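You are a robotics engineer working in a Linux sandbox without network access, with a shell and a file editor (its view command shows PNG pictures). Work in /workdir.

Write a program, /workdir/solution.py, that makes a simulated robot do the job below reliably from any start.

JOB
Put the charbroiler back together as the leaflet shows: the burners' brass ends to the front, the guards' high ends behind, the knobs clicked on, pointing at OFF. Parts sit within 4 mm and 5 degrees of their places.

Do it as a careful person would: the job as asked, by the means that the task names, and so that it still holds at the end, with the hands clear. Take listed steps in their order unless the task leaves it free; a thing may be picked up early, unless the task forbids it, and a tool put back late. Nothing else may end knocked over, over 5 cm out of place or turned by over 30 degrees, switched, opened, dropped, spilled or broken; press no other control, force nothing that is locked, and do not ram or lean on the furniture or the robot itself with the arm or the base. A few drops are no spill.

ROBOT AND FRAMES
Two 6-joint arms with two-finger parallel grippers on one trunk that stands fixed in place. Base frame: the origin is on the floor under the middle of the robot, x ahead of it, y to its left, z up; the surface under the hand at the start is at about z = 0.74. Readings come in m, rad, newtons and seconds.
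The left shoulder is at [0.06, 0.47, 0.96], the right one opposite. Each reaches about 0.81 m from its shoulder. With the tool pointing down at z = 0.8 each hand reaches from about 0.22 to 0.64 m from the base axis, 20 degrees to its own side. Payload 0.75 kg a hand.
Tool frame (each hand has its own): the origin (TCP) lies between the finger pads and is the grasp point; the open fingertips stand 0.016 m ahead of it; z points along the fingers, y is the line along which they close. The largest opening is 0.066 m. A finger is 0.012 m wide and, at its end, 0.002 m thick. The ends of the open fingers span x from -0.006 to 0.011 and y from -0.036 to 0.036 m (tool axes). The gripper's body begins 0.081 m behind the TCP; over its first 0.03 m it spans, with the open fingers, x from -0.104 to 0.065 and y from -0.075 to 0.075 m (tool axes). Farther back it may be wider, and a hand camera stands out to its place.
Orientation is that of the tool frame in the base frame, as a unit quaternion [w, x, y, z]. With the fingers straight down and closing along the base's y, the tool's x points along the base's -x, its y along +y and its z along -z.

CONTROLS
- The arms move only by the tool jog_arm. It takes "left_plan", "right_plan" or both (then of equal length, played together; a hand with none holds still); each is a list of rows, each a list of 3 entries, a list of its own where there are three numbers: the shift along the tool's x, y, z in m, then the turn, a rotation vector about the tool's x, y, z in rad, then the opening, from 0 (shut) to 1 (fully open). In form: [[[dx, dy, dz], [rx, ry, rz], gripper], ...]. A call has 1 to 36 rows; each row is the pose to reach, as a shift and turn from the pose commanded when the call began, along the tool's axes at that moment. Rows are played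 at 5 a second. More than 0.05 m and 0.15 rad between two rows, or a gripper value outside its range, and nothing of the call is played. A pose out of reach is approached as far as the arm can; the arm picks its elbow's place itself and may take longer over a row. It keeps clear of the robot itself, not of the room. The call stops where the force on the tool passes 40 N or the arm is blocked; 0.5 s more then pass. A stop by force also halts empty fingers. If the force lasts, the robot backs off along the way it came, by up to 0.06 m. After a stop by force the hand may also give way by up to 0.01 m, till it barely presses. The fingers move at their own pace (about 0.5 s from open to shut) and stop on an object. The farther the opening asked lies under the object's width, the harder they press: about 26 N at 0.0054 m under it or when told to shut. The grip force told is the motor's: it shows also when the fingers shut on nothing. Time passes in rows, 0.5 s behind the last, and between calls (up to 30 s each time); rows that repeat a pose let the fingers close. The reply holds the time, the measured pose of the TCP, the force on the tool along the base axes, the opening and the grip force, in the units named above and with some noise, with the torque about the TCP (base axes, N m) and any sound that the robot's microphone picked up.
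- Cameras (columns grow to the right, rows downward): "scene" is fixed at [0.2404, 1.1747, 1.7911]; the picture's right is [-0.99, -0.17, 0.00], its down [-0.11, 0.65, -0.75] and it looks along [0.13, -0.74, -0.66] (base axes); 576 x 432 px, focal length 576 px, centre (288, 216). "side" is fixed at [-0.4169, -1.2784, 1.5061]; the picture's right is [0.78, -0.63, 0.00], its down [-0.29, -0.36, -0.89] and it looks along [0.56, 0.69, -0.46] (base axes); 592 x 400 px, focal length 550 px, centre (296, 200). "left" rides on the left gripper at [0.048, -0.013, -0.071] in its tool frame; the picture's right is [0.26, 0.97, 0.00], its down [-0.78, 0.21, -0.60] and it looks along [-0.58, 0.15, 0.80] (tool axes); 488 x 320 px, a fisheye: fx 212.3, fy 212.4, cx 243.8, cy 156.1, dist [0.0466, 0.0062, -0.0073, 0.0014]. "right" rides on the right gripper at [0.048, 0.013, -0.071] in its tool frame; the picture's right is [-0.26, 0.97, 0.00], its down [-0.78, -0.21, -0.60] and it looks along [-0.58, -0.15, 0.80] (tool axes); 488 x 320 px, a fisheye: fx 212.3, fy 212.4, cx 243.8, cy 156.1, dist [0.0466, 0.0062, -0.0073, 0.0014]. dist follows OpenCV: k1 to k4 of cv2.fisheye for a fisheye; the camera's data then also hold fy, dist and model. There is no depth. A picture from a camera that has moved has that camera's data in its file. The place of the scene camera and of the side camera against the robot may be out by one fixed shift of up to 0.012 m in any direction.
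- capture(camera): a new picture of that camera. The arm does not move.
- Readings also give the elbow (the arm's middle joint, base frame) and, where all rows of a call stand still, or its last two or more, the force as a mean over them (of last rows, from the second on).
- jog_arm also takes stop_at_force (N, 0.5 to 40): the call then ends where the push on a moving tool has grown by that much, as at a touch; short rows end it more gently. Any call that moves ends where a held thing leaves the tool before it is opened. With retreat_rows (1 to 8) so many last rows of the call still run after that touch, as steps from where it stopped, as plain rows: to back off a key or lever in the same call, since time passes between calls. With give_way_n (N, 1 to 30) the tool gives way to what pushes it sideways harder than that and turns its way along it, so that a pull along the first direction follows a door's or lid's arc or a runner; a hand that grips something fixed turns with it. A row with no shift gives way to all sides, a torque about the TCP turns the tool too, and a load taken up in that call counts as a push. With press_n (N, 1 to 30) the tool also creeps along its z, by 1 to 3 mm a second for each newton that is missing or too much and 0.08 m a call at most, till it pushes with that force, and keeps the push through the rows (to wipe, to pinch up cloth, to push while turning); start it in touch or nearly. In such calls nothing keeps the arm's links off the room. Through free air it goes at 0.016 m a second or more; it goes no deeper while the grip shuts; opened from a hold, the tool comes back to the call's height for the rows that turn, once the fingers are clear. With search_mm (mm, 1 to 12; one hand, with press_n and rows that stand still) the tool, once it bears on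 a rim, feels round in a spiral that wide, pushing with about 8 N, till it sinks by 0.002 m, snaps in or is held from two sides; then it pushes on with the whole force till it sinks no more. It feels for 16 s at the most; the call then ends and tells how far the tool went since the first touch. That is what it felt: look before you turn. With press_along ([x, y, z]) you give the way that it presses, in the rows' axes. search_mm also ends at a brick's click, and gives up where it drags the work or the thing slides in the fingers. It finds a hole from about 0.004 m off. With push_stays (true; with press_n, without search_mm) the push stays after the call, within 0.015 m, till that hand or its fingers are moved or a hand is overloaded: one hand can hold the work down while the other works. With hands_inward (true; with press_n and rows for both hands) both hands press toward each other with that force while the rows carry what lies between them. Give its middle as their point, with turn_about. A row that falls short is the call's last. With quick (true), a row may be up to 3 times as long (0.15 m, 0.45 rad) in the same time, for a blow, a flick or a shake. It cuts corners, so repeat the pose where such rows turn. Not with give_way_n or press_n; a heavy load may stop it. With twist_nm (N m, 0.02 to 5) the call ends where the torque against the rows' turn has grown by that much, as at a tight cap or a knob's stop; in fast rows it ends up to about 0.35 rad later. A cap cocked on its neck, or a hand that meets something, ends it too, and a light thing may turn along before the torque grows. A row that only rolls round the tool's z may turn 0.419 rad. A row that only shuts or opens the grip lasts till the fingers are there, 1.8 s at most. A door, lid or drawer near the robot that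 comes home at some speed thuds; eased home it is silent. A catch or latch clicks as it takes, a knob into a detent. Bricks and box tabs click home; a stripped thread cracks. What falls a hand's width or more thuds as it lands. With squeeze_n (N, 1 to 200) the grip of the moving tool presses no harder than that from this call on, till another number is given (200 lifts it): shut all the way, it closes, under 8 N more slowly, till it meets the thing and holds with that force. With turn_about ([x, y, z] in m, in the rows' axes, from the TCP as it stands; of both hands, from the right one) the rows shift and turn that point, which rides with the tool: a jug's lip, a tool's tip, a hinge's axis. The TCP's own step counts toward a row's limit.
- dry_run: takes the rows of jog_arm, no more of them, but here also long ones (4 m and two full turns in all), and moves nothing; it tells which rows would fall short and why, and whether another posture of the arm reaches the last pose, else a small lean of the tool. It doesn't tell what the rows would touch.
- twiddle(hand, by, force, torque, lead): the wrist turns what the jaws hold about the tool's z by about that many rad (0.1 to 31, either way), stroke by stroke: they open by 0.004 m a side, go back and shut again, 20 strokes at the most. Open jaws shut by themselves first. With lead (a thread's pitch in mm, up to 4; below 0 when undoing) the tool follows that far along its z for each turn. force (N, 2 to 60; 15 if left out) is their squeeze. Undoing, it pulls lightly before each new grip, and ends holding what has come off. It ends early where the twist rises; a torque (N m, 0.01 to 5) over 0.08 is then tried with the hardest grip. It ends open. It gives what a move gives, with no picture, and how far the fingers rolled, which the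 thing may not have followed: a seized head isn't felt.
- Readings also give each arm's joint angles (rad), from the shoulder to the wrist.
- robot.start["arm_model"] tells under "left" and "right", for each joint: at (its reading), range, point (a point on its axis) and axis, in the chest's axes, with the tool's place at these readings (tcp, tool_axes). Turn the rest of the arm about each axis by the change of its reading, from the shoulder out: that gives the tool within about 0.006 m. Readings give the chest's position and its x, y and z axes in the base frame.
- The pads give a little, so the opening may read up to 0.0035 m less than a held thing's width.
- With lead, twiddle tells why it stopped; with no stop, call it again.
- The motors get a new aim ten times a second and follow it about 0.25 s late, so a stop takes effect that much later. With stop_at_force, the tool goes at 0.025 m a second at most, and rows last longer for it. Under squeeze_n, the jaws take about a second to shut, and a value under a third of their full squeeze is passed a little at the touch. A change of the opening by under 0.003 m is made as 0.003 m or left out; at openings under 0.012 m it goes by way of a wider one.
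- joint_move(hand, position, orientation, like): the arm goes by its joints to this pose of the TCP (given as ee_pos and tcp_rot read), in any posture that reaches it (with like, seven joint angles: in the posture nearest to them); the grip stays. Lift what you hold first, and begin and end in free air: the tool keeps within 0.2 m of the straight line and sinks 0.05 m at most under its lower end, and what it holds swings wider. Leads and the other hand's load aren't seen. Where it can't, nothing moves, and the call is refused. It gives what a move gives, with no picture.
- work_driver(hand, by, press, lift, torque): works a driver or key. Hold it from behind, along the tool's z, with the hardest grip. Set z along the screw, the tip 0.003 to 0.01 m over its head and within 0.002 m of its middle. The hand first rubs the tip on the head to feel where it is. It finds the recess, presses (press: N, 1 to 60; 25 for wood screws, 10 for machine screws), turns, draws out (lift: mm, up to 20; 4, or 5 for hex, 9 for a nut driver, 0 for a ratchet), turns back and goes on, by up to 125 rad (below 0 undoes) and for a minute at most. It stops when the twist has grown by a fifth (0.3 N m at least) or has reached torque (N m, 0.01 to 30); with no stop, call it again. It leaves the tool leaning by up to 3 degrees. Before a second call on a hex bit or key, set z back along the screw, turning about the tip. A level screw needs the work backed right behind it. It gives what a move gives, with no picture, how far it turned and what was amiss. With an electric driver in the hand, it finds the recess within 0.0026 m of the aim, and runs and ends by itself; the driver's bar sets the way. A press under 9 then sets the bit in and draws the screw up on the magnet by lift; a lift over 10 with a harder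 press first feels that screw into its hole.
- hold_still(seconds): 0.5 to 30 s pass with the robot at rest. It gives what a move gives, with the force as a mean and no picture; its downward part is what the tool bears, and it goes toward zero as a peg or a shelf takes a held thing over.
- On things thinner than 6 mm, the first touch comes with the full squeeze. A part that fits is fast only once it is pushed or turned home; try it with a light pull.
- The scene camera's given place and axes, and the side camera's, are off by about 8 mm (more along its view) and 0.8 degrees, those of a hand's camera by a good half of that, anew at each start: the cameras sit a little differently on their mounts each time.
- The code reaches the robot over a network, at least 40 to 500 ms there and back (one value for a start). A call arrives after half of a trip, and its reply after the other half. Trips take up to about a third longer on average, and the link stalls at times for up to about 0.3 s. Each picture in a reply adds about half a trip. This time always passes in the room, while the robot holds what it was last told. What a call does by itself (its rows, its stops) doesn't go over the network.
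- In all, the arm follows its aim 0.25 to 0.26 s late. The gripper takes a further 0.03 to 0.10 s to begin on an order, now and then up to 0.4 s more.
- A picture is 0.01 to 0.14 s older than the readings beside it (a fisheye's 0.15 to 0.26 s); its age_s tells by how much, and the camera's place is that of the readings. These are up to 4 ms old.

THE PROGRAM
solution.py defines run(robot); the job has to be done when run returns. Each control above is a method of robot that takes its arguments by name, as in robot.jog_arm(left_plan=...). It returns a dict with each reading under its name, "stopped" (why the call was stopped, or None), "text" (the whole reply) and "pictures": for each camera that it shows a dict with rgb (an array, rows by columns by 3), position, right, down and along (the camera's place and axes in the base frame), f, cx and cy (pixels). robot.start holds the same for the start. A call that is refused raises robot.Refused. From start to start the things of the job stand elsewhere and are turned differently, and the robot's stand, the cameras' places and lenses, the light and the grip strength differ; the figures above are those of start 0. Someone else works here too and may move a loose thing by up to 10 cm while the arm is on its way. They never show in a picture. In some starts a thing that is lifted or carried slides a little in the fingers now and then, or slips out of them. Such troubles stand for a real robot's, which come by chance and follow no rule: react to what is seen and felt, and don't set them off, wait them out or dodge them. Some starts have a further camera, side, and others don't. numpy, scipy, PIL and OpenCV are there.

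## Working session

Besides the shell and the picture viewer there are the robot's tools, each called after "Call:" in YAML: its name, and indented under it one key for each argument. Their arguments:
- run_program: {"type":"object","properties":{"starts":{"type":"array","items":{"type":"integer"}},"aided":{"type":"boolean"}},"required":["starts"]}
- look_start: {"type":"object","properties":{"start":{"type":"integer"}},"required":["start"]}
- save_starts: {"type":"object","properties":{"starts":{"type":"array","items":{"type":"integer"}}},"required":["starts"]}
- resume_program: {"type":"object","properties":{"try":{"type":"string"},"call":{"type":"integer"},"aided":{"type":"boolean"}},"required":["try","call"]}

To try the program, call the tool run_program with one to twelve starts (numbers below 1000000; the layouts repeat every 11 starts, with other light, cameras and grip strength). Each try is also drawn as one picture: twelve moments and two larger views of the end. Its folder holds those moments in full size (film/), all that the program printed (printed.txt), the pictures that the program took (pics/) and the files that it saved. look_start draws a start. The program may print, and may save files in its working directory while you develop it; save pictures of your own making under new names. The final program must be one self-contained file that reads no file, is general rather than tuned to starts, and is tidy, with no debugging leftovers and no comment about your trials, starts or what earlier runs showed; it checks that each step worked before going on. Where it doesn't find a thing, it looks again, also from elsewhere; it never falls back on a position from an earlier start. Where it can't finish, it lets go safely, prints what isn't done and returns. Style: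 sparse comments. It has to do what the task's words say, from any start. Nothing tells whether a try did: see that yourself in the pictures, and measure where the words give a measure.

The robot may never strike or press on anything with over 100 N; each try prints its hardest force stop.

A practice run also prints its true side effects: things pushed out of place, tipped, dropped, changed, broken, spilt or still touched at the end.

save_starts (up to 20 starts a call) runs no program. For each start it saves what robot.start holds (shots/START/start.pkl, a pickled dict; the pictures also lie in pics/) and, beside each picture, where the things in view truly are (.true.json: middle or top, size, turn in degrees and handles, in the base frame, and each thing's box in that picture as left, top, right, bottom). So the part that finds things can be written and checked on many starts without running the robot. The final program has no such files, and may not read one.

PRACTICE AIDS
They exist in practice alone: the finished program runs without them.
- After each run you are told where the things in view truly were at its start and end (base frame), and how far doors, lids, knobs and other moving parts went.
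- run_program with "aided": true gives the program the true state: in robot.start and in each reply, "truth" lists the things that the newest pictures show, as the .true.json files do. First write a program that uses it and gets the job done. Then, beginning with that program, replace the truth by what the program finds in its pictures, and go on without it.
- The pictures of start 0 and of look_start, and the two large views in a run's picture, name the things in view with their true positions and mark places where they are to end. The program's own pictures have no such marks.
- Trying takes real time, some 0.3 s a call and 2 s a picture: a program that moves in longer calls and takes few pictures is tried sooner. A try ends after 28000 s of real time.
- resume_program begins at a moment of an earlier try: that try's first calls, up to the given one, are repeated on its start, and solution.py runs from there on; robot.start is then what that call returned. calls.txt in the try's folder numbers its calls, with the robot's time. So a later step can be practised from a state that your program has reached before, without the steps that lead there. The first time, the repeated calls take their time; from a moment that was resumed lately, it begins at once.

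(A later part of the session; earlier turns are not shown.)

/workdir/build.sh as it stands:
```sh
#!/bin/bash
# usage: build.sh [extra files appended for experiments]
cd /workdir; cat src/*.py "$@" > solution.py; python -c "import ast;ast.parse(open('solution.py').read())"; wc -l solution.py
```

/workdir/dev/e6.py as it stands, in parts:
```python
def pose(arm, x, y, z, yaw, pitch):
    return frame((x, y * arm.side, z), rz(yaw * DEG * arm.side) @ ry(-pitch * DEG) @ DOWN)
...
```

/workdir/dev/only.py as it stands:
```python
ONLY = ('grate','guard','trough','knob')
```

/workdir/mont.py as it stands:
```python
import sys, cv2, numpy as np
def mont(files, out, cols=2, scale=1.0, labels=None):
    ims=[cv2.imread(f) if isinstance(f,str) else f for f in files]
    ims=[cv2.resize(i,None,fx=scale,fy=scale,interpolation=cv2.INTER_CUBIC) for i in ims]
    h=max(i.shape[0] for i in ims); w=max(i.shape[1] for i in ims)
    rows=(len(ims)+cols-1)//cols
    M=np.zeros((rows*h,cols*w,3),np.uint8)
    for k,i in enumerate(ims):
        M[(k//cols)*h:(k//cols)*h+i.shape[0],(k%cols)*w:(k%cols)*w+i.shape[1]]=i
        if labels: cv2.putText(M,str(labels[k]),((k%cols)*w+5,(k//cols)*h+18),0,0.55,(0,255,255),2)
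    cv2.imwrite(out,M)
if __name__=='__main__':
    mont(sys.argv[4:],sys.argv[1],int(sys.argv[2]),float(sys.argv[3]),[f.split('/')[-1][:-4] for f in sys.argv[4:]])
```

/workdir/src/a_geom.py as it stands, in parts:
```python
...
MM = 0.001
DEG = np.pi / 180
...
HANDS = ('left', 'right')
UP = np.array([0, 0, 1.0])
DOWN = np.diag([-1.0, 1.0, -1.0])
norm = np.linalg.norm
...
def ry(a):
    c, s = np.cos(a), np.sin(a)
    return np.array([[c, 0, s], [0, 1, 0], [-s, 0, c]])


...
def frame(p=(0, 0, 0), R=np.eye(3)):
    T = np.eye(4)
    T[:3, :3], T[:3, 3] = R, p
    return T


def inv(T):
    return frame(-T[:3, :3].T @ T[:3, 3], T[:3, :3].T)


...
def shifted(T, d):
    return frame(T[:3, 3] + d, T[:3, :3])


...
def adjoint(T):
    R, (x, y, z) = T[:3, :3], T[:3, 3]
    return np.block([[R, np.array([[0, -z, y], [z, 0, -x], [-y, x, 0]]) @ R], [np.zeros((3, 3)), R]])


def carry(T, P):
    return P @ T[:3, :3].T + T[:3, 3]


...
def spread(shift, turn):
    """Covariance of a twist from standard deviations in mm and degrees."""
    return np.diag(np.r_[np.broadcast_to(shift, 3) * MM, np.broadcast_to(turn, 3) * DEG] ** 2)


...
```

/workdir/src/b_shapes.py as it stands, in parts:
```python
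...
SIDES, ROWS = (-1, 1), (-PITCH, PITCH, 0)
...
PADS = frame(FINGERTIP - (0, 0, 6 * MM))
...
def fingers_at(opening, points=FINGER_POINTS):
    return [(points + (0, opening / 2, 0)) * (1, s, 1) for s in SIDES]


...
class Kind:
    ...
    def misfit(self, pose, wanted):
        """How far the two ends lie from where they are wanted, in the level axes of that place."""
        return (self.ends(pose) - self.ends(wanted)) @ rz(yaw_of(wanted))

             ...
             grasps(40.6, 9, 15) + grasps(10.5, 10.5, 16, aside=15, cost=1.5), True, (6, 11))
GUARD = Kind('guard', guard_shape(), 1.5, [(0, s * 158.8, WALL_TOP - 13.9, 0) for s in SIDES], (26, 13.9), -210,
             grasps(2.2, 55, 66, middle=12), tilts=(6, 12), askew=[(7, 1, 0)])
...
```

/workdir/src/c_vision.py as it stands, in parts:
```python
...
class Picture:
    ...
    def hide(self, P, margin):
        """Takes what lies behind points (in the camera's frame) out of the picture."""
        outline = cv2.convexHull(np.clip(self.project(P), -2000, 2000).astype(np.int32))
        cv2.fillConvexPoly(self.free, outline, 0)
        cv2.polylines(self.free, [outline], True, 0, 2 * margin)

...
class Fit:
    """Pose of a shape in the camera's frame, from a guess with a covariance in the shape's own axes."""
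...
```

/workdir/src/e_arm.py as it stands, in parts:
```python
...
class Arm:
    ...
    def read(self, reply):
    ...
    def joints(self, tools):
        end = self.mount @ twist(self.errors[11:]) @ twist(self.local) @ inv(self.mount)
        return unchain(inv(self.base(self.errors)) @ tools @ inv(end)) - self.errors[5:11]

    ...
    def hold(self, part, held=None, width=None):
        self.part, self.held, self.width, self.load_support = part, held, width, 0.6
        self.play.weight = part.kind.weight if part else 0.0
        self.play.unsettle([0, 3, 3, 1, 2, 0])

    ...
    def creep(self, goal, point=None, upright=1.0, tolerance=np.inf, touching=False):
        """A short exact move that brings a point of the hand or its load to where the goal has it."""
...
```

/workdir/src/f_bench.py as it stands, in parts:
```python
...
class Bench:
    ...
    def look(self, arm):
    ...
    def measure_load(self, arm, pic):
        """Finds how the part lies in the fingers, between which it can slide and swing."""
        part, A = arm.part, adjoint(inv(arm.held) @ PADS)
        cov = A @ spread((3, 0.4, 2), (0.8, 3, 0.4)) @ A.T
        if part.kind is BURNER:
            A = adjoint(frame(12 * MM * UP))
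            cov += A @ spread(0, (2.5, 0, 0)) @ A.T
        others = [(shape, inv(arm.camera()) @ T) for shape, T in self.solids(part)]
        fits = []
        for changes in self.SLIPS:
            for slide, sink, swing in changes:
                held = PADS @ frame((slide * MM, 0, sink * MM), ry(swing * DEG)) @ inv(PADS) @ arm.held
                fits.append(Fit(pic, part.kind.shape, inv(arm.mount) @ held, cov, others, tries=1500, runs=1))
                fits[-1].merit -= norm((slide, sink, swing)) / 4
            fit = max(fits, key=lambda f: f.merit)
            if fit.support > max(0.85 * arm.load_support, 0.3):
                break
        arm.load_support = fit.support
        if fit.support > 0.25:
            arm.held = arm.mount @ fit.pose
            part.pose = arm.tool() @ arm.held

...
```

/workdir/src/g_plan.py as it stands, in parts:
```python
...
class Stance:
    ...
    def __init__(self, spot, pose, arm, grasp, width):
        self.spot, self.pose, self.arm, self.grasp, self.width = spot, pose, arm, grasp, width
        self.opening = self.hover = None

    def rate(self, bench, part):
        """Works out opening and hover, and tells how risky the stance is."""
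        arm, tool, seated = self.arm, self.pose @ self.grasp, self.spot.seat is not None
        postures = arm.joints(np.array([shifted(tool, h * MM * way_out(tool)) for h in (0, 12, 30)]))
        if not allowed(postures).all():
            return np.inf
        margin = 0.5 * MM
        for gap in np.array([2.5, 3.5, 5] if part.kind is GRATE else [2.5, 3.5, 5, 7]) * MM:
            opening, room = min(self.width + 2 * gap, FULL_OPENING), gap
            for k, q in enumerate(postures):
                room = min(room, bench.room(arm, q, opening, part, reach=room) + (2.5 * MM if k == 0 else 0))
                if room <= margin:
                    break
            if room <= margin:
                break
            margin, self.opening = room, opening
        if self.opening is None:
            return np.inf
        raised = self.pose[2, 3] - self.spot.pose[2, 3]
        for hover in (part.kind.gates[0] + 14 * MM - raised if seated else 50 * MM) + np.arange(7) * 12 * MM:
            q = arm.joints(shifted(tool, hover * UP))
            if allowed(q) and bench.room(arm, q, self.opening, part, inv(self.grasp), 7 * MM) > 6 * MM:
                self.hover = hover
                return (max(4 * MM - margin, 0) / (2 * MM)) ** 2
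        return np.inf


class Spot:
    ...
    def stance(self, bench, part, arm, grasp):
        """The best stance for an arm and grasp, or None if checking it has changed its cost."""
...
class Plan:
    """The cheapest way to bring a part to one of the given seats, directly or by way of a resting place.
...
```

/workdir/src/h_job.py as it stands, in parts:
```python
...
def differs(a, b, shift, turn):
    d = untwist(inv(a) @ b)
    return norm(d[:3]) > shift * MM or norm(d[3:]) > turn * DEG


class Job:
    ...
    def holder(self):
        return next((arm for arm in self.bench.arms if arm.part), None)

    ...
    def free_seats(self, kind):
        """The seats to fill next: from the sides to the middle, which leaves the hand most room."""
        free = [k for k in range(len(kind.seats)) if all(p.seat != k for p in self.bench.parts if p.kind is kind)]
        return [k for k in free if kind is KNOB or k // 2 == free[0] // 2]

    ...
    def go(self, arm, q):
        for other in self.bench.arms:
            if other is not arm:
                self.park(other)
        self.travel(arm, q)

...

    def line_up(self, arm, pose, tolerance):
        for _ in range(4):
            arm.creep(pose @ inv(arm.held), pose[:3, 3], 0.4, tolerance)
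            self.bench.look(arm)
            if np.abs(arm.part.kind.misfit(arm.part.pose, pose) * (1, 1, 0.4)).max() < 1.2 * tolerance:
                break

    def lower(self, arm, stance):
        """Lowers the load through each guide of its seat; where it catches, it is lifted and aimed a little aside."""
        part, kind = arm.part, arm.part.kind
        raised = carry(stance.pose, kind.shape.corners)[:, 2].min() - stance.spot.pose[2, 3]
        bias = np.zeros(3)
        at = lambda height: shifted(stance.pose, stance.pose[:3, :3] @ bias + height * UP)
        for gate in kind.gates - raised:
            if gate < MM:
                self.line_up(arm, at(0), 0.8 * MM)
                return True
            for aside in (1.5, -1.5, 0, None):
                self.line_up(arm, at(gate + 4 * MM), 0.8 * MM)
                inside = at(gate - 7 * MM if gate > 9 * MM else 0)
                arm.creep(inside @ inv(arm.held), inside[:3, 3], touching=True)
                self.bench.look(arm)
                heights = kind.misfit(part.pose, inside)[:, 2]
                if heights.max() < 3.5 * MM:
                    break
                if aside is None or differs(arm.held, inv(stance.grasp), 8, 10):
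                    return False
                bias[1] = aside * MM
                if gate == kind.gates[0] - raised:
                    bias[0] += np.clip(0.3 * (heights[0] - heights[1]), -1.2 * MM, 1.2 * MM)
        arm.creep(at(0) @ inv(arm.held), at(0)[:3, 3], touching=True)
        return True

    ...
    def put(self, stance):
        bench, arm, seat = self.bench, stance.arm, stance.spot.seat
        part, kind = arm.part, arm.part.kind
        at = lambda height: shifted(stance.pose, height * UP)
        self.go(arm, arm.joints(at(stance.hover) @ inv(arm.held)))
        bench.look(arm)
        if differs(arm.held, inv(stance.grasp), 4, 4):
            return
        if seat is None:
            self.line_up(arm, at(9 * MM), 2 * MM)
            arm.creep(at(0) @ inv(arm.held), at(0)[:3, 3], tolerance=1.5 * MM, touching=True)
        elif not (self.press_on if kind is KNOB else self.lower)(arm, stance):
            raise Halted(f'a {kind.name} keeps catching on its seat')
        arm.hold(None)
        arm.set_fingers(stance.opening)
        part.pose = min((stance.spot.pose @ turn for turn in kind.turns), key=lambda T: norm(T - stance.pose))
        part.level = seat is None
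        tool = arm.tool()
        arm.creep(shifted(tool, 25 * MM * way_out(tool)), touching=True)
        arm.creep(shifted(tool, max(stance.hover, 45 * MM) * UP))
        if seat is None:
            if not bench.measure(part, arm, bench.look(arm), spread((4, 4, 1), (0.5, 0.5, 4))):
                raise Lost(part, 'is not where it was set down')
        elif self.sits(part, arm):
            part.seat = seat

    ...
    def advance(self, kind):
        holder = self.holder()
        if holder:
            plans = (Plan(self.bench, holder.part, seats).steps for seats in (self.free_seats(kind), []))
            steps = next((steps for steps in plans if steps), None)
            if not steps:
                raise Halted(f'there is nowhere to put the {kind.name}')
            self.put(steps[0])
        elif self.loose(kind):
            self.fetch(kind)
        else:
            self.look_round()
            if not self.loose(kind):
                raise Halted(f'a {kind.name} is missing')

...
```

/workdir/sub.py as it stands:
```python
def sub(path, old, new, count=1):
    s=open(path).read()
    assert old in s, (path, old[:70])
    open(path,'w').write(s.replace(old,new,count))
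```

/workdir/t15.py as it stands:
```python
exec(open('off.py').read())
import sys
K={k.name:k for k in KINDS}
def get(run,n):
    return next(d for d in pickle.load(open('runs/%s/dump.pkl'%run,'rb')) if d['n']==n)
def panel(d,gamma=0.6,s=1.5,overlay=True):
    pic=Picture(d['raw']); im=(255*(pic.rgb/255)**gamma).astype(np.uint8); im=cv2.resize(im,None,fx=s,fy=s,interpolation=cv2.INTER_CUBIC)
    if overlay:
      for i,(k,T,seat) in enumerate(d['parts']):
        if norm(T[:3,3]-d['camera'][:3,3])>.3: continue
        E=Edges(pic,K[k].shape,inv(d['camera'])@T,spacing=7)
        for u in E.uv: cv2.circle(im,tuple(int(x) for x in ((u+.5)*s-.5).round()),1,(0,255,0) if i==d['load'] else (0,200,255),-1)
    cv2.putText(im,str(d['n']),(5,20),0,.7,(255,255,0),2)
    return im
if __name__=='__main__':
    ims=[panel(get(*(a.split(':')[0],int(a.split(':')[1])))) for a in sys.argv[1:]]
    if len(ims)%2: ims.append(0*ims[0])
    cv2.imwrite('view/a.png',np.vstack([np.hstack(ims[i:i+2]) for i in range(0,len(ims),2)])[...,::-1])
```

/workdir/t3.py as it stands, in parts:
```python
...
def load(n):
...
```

View /workdir/view/a.png

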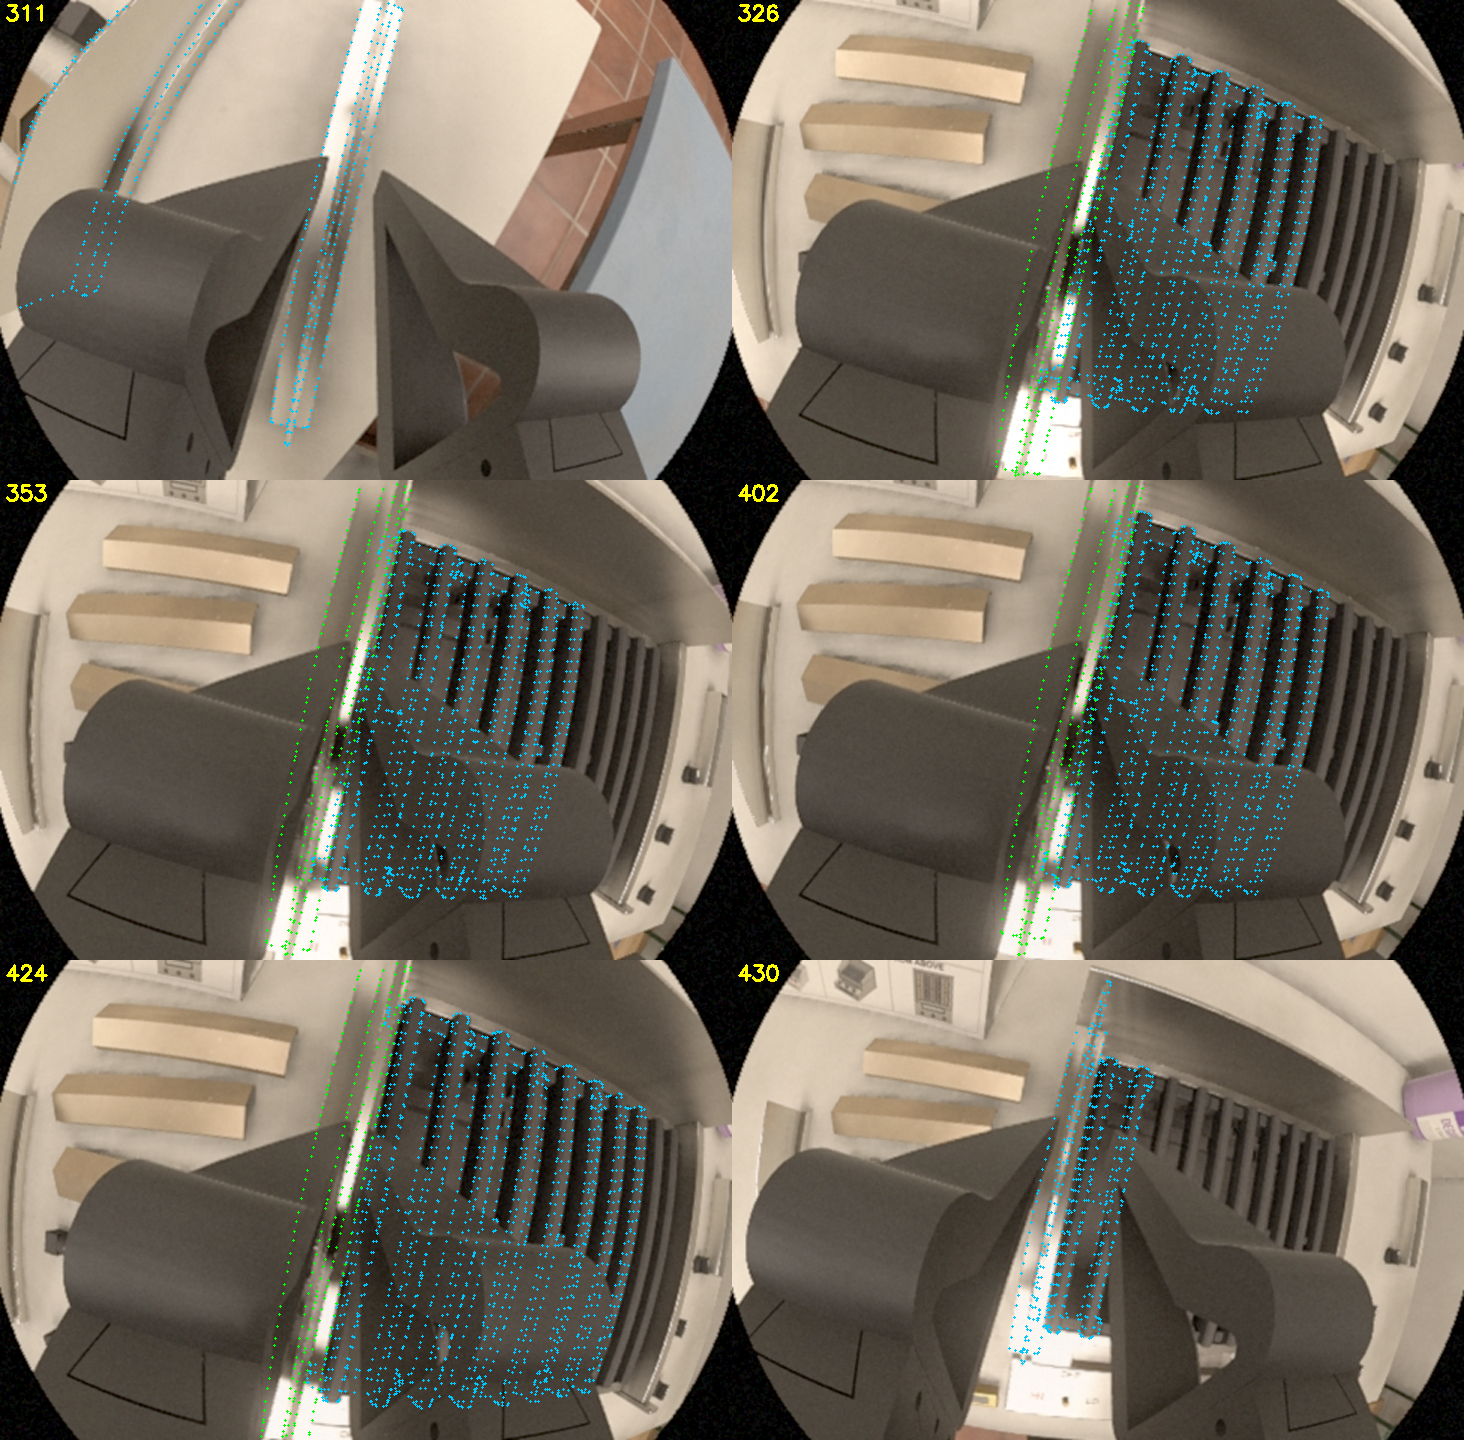

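```bash
cd /workdir && cat off.py | head -40; cat > t23.py <<'EOF'
exec(open('t15.py').read().split("if __name__")[0])
np.set_printoptions(precision=2,suppress=True,linewidth=200)
D=pickle.load(open('runs/020_start13/dump.pkl','rb'))
for d in D:
    if d['load'] is not None and d['parts'][d['load']][0]=='guard' and d['n']<430:
        T=d['parts'][d['load']][1]
        t=min((t for t in d['truth'] if t['name']=='splash guard'),key=lambda t:norm(np.array(t['centre'])-T[:3,3]))
        if d['n']==318: print(t)
        print(d['n'],t['foot_top_z'],t['size'] if 'size' in t else '', 'mine pitch %.1f'%(np.arcsin(T[2,0])/DEG))
EOF
python3 t23.py
```

```text
import pickle, time, json, glob
for f in sorted(glob.glob('/workdir/src/*.py')): exec(compile(open(f).read(),f,'exec'))
from mont import mont
np.set_printoptions(precision=3, suppress=True, linewidth=170)
def draw(pic,items,s=2,gamma=.6):
    im=cv2.resize((255*(pic.rgb[...,::-1]/255)**gamma).astype(np.uint8),None,fx=s,fy=s,interpolation=cv2.INTER_CUBIC)
    for e,hit in items:
        for k,uv in enumerate(e.uv):
            h=1 if hit is None else hit[k]
            cv2.circle(im,tuple(np.rint(((uv+.5)*s-.5)*8).astype(int)),6,(0,255,0) if h>.4 else (0,0,255),-1,cv2.LINE_AA,3)
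    return im
def darkmask(pic,hand):
    poly=np.array([[0,320],[0,205],[50,200],[171,122],[186,144],[164,320],[0,320],[408,320],[315,112],[315,84],[488,108],[488,320]])
    if hand=='left': poly=poly*[-1,1]+[487,0]+[-0,10]
    m=np.zeros_like(pic.free); cv2.fillPoly(m,[poly.astype(np.int32)],1); return cv2.dilate(m,np.ones((9,9),np.uint8))
KNAME={'tube burner':'burner','flame radiant':'radiant','cast iron grate':'grate','splash guard':'guard','grease trough':'trough','gas knob':'knob'}
def tpose(t):
    k=KNAME[t['name']]; return k,flat(t['centre'][0],t['centre'][1],(t['yaw']+(0 if k=='trough' else 90))*DEG,t['foot_top_z'][0])
def truth(n):
    seen={}
    for f in glob.glob('/workdir/shots/%d/pics/*.true.json'%n):
        for t in json.load(open(f))['things']: seen[tuple(t['centre'])]=t
    return [tpose(t) for t in seen.values() if t['name'] in KNAME]
def views(run):
    st,log=pickle.load(open('/workdir/runs/%s/log.pkl'%run,'rb')); last=st; out=[]
    for e in log:
        if e[0]=='go': last=e[4]
        elif e[1] in HANDS: out.append((e[1],e[4]['pictures'][e[1]],last))
    return out
def surveys():
    return {int(d.split('start')[1]):d for d in sorted(glob.glob('/workdir/runs/01[01]_start*'))}
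class Fake: pass
def calibrated(n):
    st,log=pickle.load(open(surveys()[n]+'/log.pkl','rb')); r=Fake(); r.start=st
    body,*cal=pickle.load(open('/workdir/cal.pkl','rb'))[n]; V=[]; arms=[]
    for h,c in zip(HANDS,cal):
        arm=Arm(r,h); arm.mount,arm.errors,arm.cov=c; arms.append(arm)
        for q,p in [(q,Picture(p)) for c,q,p in log if c==h][1:]:
            for P in fingers_at(.066): p.hide(carry(inv(arm.mount),P),3)
            arm.q=q; V.append((p,arm.camera(),arm.camera_cov()))
{'name': 'splash guard', 'centre': [0.471, 0.628, 0.83], 'size': [0.024, 0.267, 0.082], 'yaw': 110.0, 'tilt': 1, 'foot_top_z': [0.788, 0.872]}
318 [0.788, 0.872] [0.024, 0.267, 0.082] mine pitch 0.4
322 [0.981, 1.067] [0.024, 0.267, 0.082] mine pitch -0.2
326 [0.911, 0.997] [0.024, 0.267, 0.082] mine pitch -1.6
331 [0.912, 0.995] [0.024, 0.267, 0.082] mine pitch -0.4
336 [0.912, 0.995] [0.024, 0.267, 0.082] mine pitch -1.6
341 [0.913, 0.997] [0.024, 0.267, 0.082] mine pitch 1.3
343 [0.91, 0.993] [0.024, 0.267, 0.082] mine pitch 0.9
348 [0.913, 0.997] [0.024, 0.267, 0.082] mine pitch 0.3
353 [0.913, 0.998] [0.024, 0.267, 0.082] mine pitch 1.3
358 [0.91, 1.001] [0.024, 0.267, 0.082] mine pitch -1.7
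362 [0.913, 0.995] [0.024, 0.267, 0.082] mine pitch 1.1
364 [0.902, 0.988] [0.024, 0.267, 0.082] mine pitch -1.3
368 [0.913, 0.996] [0.024, 0.267, 0.082] mine pitch 1.1
372 [0.912, 0.996] [0.024, 0.267, 0.082] mine pitch 2.4
377 [0.908, 1.004] [0.024, 0.267, 0.082] mine pitch 0.9
382 [0.901, 1.002] [0.024, 0.267, 0.082] mine pitch 0.3
384 [0.898, 0.999] [0.024, 0.267, 0.082] mine pitch 1.5
388 [0.903, 1.011] [0.024, 0.267, 0.082] mine pitch -3.9
393 [0.905, 0.997] [0.024, 0.267, 0.082] mine pitch -2.1
397 [0.912, 0.994] [0.024, 0.267, 0.082] mine pitch 1.9
400 [0.912, 1.002] [0.024, 0.267, 0.082] mine pitch 2.1
402 [0.898, 0.995] [0.024, 0.267, 0.082] mine pitch 0.7
405 [0.901, 0.992] [0.024, 0.267, 0.082] mine pitch 0.0
410 [0.894, 0.99] [0.024, 0.267, 0.082] mine pitch -1.6
415 [0.898, 0.988] [0.024, 0.267, 0.082] mine pitch -1.8
418 [0.902, 0.985] [0.024, 0.267, 0.082] mine pitch 0.2
420 [0.888, 0.98] [0.024, 0.267, 0.082] mine pitch -2.4
422 [0.9, 0.983] [0.024, 0.267, 0.082] mine pitch -0.5
424 [0.887, 0.973] [0.024, 0.267, 0.082] mine pitch 0.4
```

```bash
cd /workdir && cat > t23.py <<'EOF'
exec(open('t15.py').read().split("if __name__")[0])
np.set_printoptions(precision=0,suppress=True,linewidth=200)
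for run,ns in (('020_start13',(318,322,326,341,382,388,402,424,441,453,466,470)),('020_start16',(388,392,394,437,441,487))):
  D=pickle.load(open('runs/%s/dump.pkl'%run,'rb')); anchor=None; prev=None
  for d in D:
    if d['load'] is None or d['parts'][d['load']][0]!='guard': anchor=None; continue
    if anchor is None: anchor=d['held']
    if d['n'] not in ns: continue
    T=d['parts'][d['load']][1]
    t=min((t for t in d['truth'] if t['name']=='splash guard'),key=lambda t:norm(np.array(t['centre'])-T[:3,3]))
    pic=Picture(d['raw'])
    for P in fingers_at(d['opening']): pic.hide(carry(inv(d['mount']),P),3)
    tool=d['camera']@inv(d['mount'])
    A=adjoint(inv(anchor)@PADS); cov=A@spread((0.4,0.4,0.3),(0.8,0.2,0.4))@A.T
    S=[]
    for sw in (-19,-13,-8,-6,-4,-2,0,2,4,6,8,13,19):
        held=PADS@frame(R=ry(sw*DEG))@inv(PADS)@anchor
        S.append(Fit(pic,GUARD.shape,inv(d['mount'])@held,cov,[],tries=1500,runs=1).support*100)
    print(d['n'],'true |p| %.1f'%((np.diff(t['foot_top_z'])[0]-.0825)/.267/DEG),'anchor p %.1f'%(np.arcsin((tool@anchor)[2,0])/DEG),np.array(S))
EOF
python3 t23.py
```

```text
318 true |p| 0.3 anchor p 0.4 [33. 51. 61. 62. 64. 62. 65. 62. 62. 62. 60. 50. 41.]
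322 true |p| 0.8 anchor p -0.5 [28. 46. 55. 57. 60. 61. 64. 62. 59. 57. 53. 45. 45.]
326 true |p| 0.8 anchor p -0.3 [32. 49. 56. 57. 60. 64. 64. 63. 62. 60. 58. 52. 43.]
341 true |p| 0.3 anchor p 2.6 [39. 50. 58. 61. 63. 61. 60. 59. 57. 55. 51. 45. 42.]
382 true |p| 4.0 anchor p -0.9 [35. 47. 55. 56. 59. 58. 57. 56. 54. 53. 50. 41. 39.]
388 true |p| 5.5 anchor p -2.4 [35. 45. 53. 56. 57. 55. 55. 54. 52. 50. 47. 38. 35.]
402 true |p| 3.1 anchor p -0.2 [33. 49. 54. 56. 59. 57. 58. 57. 55. 52. 50. 40. 33.]
424 true |p| 0.8 anchor p 5.2 [35. 53. 60. 63. 64. 62. 61. 60. 57. 55. 52. 45. 34.]
441 true |p| 0.1 anchor p 2.7 [31. 43. 57. 64. 68. 72. 73. 72. 68. 62. 62. 59. 51.]
466 true |p| -0.1 anchor p -0.2 [28. 31. 31. 32. 33. 38. 41. 36. 35. 35. 31. 32. 32.]
470 true |p| 0.1 anchor p 0.1 [37. 39. 47. 50. 54. 57. 60. 56. 54. 51. 48. 43. 38.]
388 true |p| 0.8 anchor p 0.1 [35. 42. 55. 58. 63. 63. 66. 66. 63. 64. 62. 48. 41.]
437 true |p| 0.1 anchor p -0.2 [35. 42. 50. 54. 57. 59. 64. 64. 62. 58. 57. 48. 32.]
487 true |p| 0.1 anchor p 0.0 [38. 42. 56. 61. 64. 67. 69. 70. 68. 69. 68. 59. 51.]
```

```bash
cd /workdir && python3 - <<'EOF'
import json,glob,numpy as np
for n in range(0,60,3):
    out=[]
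    for c in ('scene','side'):
        f=glob.glob('shots/%d/pics/*%s.json'%(n,c))
        f=[x for x in f if 'true' not in x]
        if f:
            j=json.load(open(f[0])); out.append((c,np.round(j['position'],2).tolist(),round(j['f'])))
    print(n,out)
EOF
```

```text
0 [('scene', [0.24, 1.17, 1.79], 576), ('side', [-0.42, -1.28, 1.51], 550)]
3 [('scene', [-0.12, -0.81, 2.16], 561), ('side', [0.3, -1.5, 1.35], 550)]
6 [('scene', [-0.12, 0.58, 1.7], 469), ('side', [0.56, 1.68, 1.66], 550)]
9 [('scene', [-0.41, 1.0, 2.32], 594), ('side', [-0.37, -0.78, 1.24], 394)]
12 [('scene', [-0.07, 0.9, 2.02], 538), ('side', [-0.28, 0.81, 1.32], 531)]
15 [('scene', [-0.22, 1.12, 2.24], 594), ('side', [-0.72, 1.21, 1.7], 550)]
18 [('scene', [-0.21, 0.58, 1.57], 490), ('side', [-0.79, 1.09, 1.72], 550)]
21 [('scene', [-0.3, 0.59, 1.55], 460), ('side', [0.13, 0.99, 1.32], 425)]
24 [('scene', [0.17, 0.92, 2.17], 503), ('side', [-0.7, -0.98, 1.29], 550)]
27 [('scene', [-0.73, 1.28, 1.94], 594), ('side', [-0.15, -0.99, 1.27], 433)]
30 [('scene', [-0.44, -0.67, 1.87], 594), ('side', [0.31, 1.14, 1.3], 443)]
33 [('scene', [-0.29, -0.69, 2.19], 576), ('side', [-0.54, -1.22, 1.41], 550)]
36 [('scene', [-0.24, -0.95, 2.0], 583), ('side', [-0.37, -0.89, 1.2], 428)]
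39 [('scene', [-0.18, -0.83, 2.04], 556), ('side', [0.2, -1.09, 1.28], 503)]
42 [('scene', [-0.48, -0.98, 2.3], 594), ('side', [0.06, 1.0, 1.37], 550)]
45 [('scene', [-0.42, 0.92, 1.76], 594), ('side', [-0.05, -1.18, 1.24], 448)]
48 [('scene', [-0.15, 0.68, 1.56], 507), ('side', [0.01, -1.05, 1.31], 442)]
51 [('scene', [-0.63, -1.08, 2.25], 594), ('side', [0.01, -1.16, 1.36], 487)]
54 [('scene', [0.0, -0.83, 2.16], 495), ('side', [0.03, -1.07, 1.29], 478)]
57 [('scene', [0.05, 1.34, 2.32], 594), ('side', [-0.29, 1.28, 1.45], 550)]
```

```bash
cd /workdir
python3 - <<'EOF'
from sub import sub
sub('src/b_shapes.py', "for s in SIDES], (26, 13.9), -210,", "for s in SIDES], (16,), -210,")
sub('src/f_bench.py', '''        """Finds how the part lies in the fingers, between which it can slide and swing."""
        part, A = arm.part, adjoint(inv(arm.held) @ PADS)
        cov = A @ spread((3, 0.4, 2), (0.8, 3, 0.4)) @ A.T
''', '''        """Finds how the part lies in the fingers, between which it can slide and swing.
        A guard is seen edge on, which shows only a large slip."""
        part, A, edge_on = arm.part, adjoint(inv(arm.held) @ PADS), arm.part.kind is GUARD
        cov = A @ (spread(0.3, (0.8, 0.12, 0.4)) if edge_on else spread((3, 0.4, 2), (0.8, 3, 0.4))) @ A.T
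''')
sub('src/f_bench.py', '''                fits[-1].merit -= norm((slide, sink, swing)) / 4
            fit = max(fits, key=lambda f: f.merit)
            if fit.support > max(0.85 * arm.load_support, 0.3):
''', '''                fits[-1].merit -= norm((slide, sink, swing)) / 4 + 3.5 * edge_on * any((slide, sink, swing))
            fit = max(fits, key=lambda f: f.merit)
            if fit.support > max((0.93 if edge_on else 0.85) * arm.load_support, 0.3):
''')
sub('src/g_plan.py', '''        self.opening = self.hover = None

''', '''        self.opening = self.hover = None

    def approach(self, kind, height):
        """The part's pose on its way here; a guard keeps off the back plate."""
        off = 12 * MM if kind is GUARD and self.spot.seat is not None else 0
        return shifted(self.pose, height * UP - off * self.pose[:3, 0])

''')
sub('src/g_plan.py', "            q = arm.joints(shifted(tool, hover * UP))\n", "            q = arm.joints(self.approach(part.kind, hover) @ self.grasp)\n")
sub('src/e_arm.py', "        self.part, self.held, self.width, self.load_support = part, held, width, 0.6\n", "        self.part, self.held, self.taken, self.width, self.load_support = part, held, held, width, 0.6\n")
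sub('src/h_job.py', '''    def line_up(self, arm, pose, tolerance):
        for _ in range(4):
            arm.creep(pose @ inv(arm.held), pose[:3, 3], 0.4, tolerance)
            self.bench.look(arm)
            if np.abs(arm.part.kind.misfit(arm.part.pose, pose) * (1, 1, 0.4)).max() < 1.2 * tolerance:
                break
''', '''    def line_up(self, arm, pose, tolerance):
        for _ in range(4):
            arm.creep(pose @ inv(arm.held), pose[:3, 3], 0.4, tolerance)
            self.bench.look(arm)
            if np.abs(arm.part.kind.misfit(arm.part.pose, pose) * (1, 1, 0.4)).max() < 1.2 * tolerance:
                break

    def feel_back(self, arm, seat):
        """Leads a guard against the back plate, from where its lowered front end clears the post."""
        at = lambda back, height: seat @ frame(back * X + height * UP, ry(-1.5 * DEG))
        self.line_up(arm, at(-7 * MM, 33 * MM), 1.5 * MM)
        arm.creep(at(7 * MM, 33 * MM) @ inv(arm.held), at(0, 33 * MM)[:3, 3], touching=True)
        return at((inv(seat) @ arm.part.pose)[0, 3] - 0.7 * MM, 0)
''')
sub('src/h_job.py', '''        bias = np.zeros(3)
        at = lambda height: shifted(stance.pose, stance.pose[:3, :3] @ bias + height * UP)
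''', '''        bias, pose = np.zeros(3), self.feel_back(arm, stance.pose) if kind is GUARD else stance.pose
        at = lambda height: shifted(pose, pose[:3, :3] @ bias + height * UP)
''')
sub('src/h_job.py', "self.go(arm, arm.joints(at(stance.hover) @ inv(arm.held)))", "self.go(arm, arm.joints(stance.approach(kind, stance.hover) @ inv(arm.held)))")
sub('src/h_job.py', '''            plans = (Plan(self.bench, holder.part, seats).steps for seats in (self.free_seats(kind), []))
''', '''            unsure = kind is GUARD and differs(holder.held, holder.taken, 4, 3.5)
            plans = (Plan(self.bench, holder.part, seats).steps for seats in (self.free_seats(kind), [])[int(unsure):])
''')
sub('src/a_geom.py', "UP = np.array([0, 0, 1.0])\n", "X, UP = np.array([1.0, 0, 0]), np.array([0, 0, 1.0])\n")
EOF
grep -n "\bX\b" src/*.py | head -20
```

```text
src/a_geom.py:16:X, UP = np.array([1.0, 0, 0]), np.array([0, 0, 1.0])
src/c_vision.py:98:        X = carry(T, P)
src/c_vision.py:99:        self.uv = self.pic.project(X)
src/c_vision.py:100:        slope = (self.pic.project(X[:, None] + 1e-5 * R.T) - self.uv[:, None]) / 1e-5
src/d_search.py:32:                X = carry(inv(camera).astype(np.float32), self.grid + np.float32([0, 0, key * 1.5 * self.cell]))
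src/d_search.py:33:                uv = pic.project(X)
src/d_search.py:34:                seen = cv2.erode(pic.shows(uv).astype(np.uint8), np.ones((3, 3), np.uint8)) * (X[..., 2] > 0)
src/d_search.py:35:                weight = (seen / (1 + (norm(X, axis=2) / pic.focal[0] / self.cell) ** 3)).astype(np.float32)
src/g_plan.py:310:            X = carry(inv(arm.camera(q)), part.points())
src/g_plan.py:311:            across, down = np.arctan2(X[:, :2], X[:, 2:]).T
src/g_plan.py:313:            rated.append((shown.mean() - 2 * norm(X.mean(0)) - 0.03 * strain(q) - abs(tip) / 300, q))
src/h_job.py:185:        at = lambda back, height: seat @ frame(back * X + height * UP, ry(-1.5 * DEG))
```

```bash
cd /workdir && python3 - <<'EOF'
from sub import sub
sub('src/a_geom.py', "X, UP = np.array([1.0, 0, 0]), np.array([0, 0, 1.0])\n", "UP = np.array([0, 0, 1.0])\n")
sub('src/h_job.py', "frame(back * X + height * UP, ry(-1.5 * DEG))", "frame((back, 0, height), ry(-1.5 * DEG))")
EOF
echo "ONLY = ('guard','trough','knob')" > dev/only.py; ./build.sh dev/dbg.py dev/only.py
```

```text
1982 solution.py
```

Call:
run_program:
  starts: [13,16]
  aided: true

```text
start 13: the program ran to its end; ended at 906 s after 465 calls; force stops 0; side effects: sw trough is still touched; picture: runs/021_start13/film.png
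truly, at the start (base frame, m): tube burner middle [0.272, 0.256, 0.752], turned 3.0 degrees; flame radiant middle [0.53, 0.305, 0.753], turned 0.0 degrees; tube burner middle [0.367, 0.326, 0.752], turned 20.0 degrees; flame radiant middle [0.615, 0.333, 0.753], turned 5.0 degrees; tube burner middle [0.46, 0.319, 0.752], turned 3.0 degrees; flame radiant middle [0.692, 0.31, 0.753], turned 0.0 degrees; cast iron grate middle [0.331, -0.361, 0.752], turned 2.0 degrees; cast iron grate middle [0.431, -0.348, 0.752], turned -5.0 degrees; cast iron grate middle [0.529, -0.345, 0.752], turned 1.0 degrees; cast iron grate middle [0.628, -0.352, 0.752], turned -5.0 degrees; cast iron grate middle [0.762, -0.427, 0.752], turned 26.0 degrees; splash guard middle [0.467, 0.497, 0.781], turned -85.0 degrees; splash guard middle [0.473, 0.629, 0.781], turned 111.0 degrees; grease trough middle [0.663, -0.637, 0.76], turned -1.0 degrees; gas knob middle [0.323, -0.551, 0.755], turned -104.0 degrees; gas knob middle [0.457, -0.526, 0.755], turned -109.0 degrees
truly, at the end (base frame, m): tube burner middle [0.272, 0.256, 0.752], turned 3.0 degrees; flame radiant middle [0.53, 0.305, 0.753], turned 0.0 degrees; tube burner middle [0.367, 0.326, 0.752], turned 20.0 degrees; flame radiant middle [0.615, 0.333, 0.753], turned 5.0 degrees; tube burner middle [0.46, 0.319, 0.752], turned 3.0 degrees; flame radiant middle [0.692, 0.31, 0.753], turned 0.0 degrees; cast iron grate middle [0.331, -0.361, 0.752], turned 2.0 degrees; cast iron grate middle [0.431, -0.348, 0.752], turned -5.0 degrees; cast iron grate middle [0.529, -0.345, 0.752], turned 1.0 degrees; cast iron grate middle [0.628, -0.352, 0.752], turned -5.0 degrees; cast iron grate middle [0.762, -0.427, 0.752], turned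 26.0 degrees; splash guard middle [0.569, -0.179, 0.927], turned -90.0 degrees; splash guard middle [0.571, 0.139, 0.927], turned -90.0 degrees; grease trough middle [0.27, -0.48, 1.06], turned 180.0 degrees; gas knob middle [0.323, -0.551, 0.755], turned -104.0 degrees; gas knob middle [0.457, -0.526, 0.755], turned -109.0 degrees
a guard keeps catching on its seat
a trough keeps catching on its seat
a trough keeps catching on its seat
a trough keeps catching on its seat
a trough keeps catching on its seat
not done: trough
seated 000200 calls 465 sim 906 cpu 118

start 16: the program ran to its end; ended at 669 s after 310 calls; force stops 0; side effects: none; picture: runs/021_start16/film.png
truly, at the start (base frame, m): tube burner middle [0.264, 0.413, 0.752], turned 11.0 degrees; flame radiant middle [0.47, 0.36, 0.753], turned 0.0 degrees; tube burner middle [0.337, 0.391, 0.752], turned -1.0 degrees; flame radiant middle [0.563, 0.355, 0.753], turned -1.0 degrees; tube burner middle [0.39, 0.332, 0.752], turned 7.0 degrees; flame radiant middle [0.658, 0.344, 0.753], turned -2.0 degrees; cast iron grate middle [0.257, -0.324, 0.752], turned -14.0 degrees; cast iron grate middle [0.378, -0.315, 0.752], turned 4.0 degrees; cast iron grate middle [0.474, -0.302, 0.752], turned -1.0 degrees; cast iron grate middle [0.555, -0.303, 0.752], turned 3.0 degrees; cast iron grate middle [0.697, -0.304, 0.752], turned 21.0 degrees; splash guard middle [0.457, 0.551, 0.781], turned -103.0 degrees; splash guard middle [0.439, 0.67, 0.781], turned -100.0 degrees; grease trough middle [0.698, -0.546, 0.76], turned 89.0 degrees; gas knob middle [0.334, -0.548, 0.755], turned -69.0 degrees; gas knob middle [0.397, -0.505, 0.755], turned -80.0 degrees
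truly, at the end (base frame, m): tube burner middle [0.264, 0.413, 0.752], turned 11.0 degrees; flame radiant middle [0.47, 0.36, 0.753], turned 0.0 degrees; tube burner middle [0.337, 0.391, 0.752], turned -1.0 degrees; flame radiant middle [0.563, 0.355, 0.753], turned -1.0 degrees; tube burner middle [0.39, 0.332, 0.752], turned 7.0 degrees; flame radiant middle [0.658, 0.344, 0.753], turned -2.0 degrees; cast iron grate middle [0.257, -0.324, 0.752], turned -14.0 degrees; cast iron grate middle [0.378, -0.315, 0.752], turned 4.0 degrees; cast iron grate middle [0.474, -0.302, 0.752], turned -1.0 degrees; cast iron grate middle [0.555, -0.303, 0.752], turned 3.0 degrees; cast iron grate middle [0.697, -0.304, 0.752], turned 21.0 degrees; splash guard middle [0.52, 0.188, 0.927], turned -90.0 degrees; splash guard middle [0.521, -0.128, 0.927], turned -90.0 degrees; grease trough middle [0.357, 0.03, 0.82], turned 90.0 degrees; gas knob middle [0.288, 0.03, 0.836], turned -90.0 degrees; gas knob middle [0.288, -0.07, 0.836], turned -90.0 degrees
seated 000213 calls 310 sim 669 cpu 92
```

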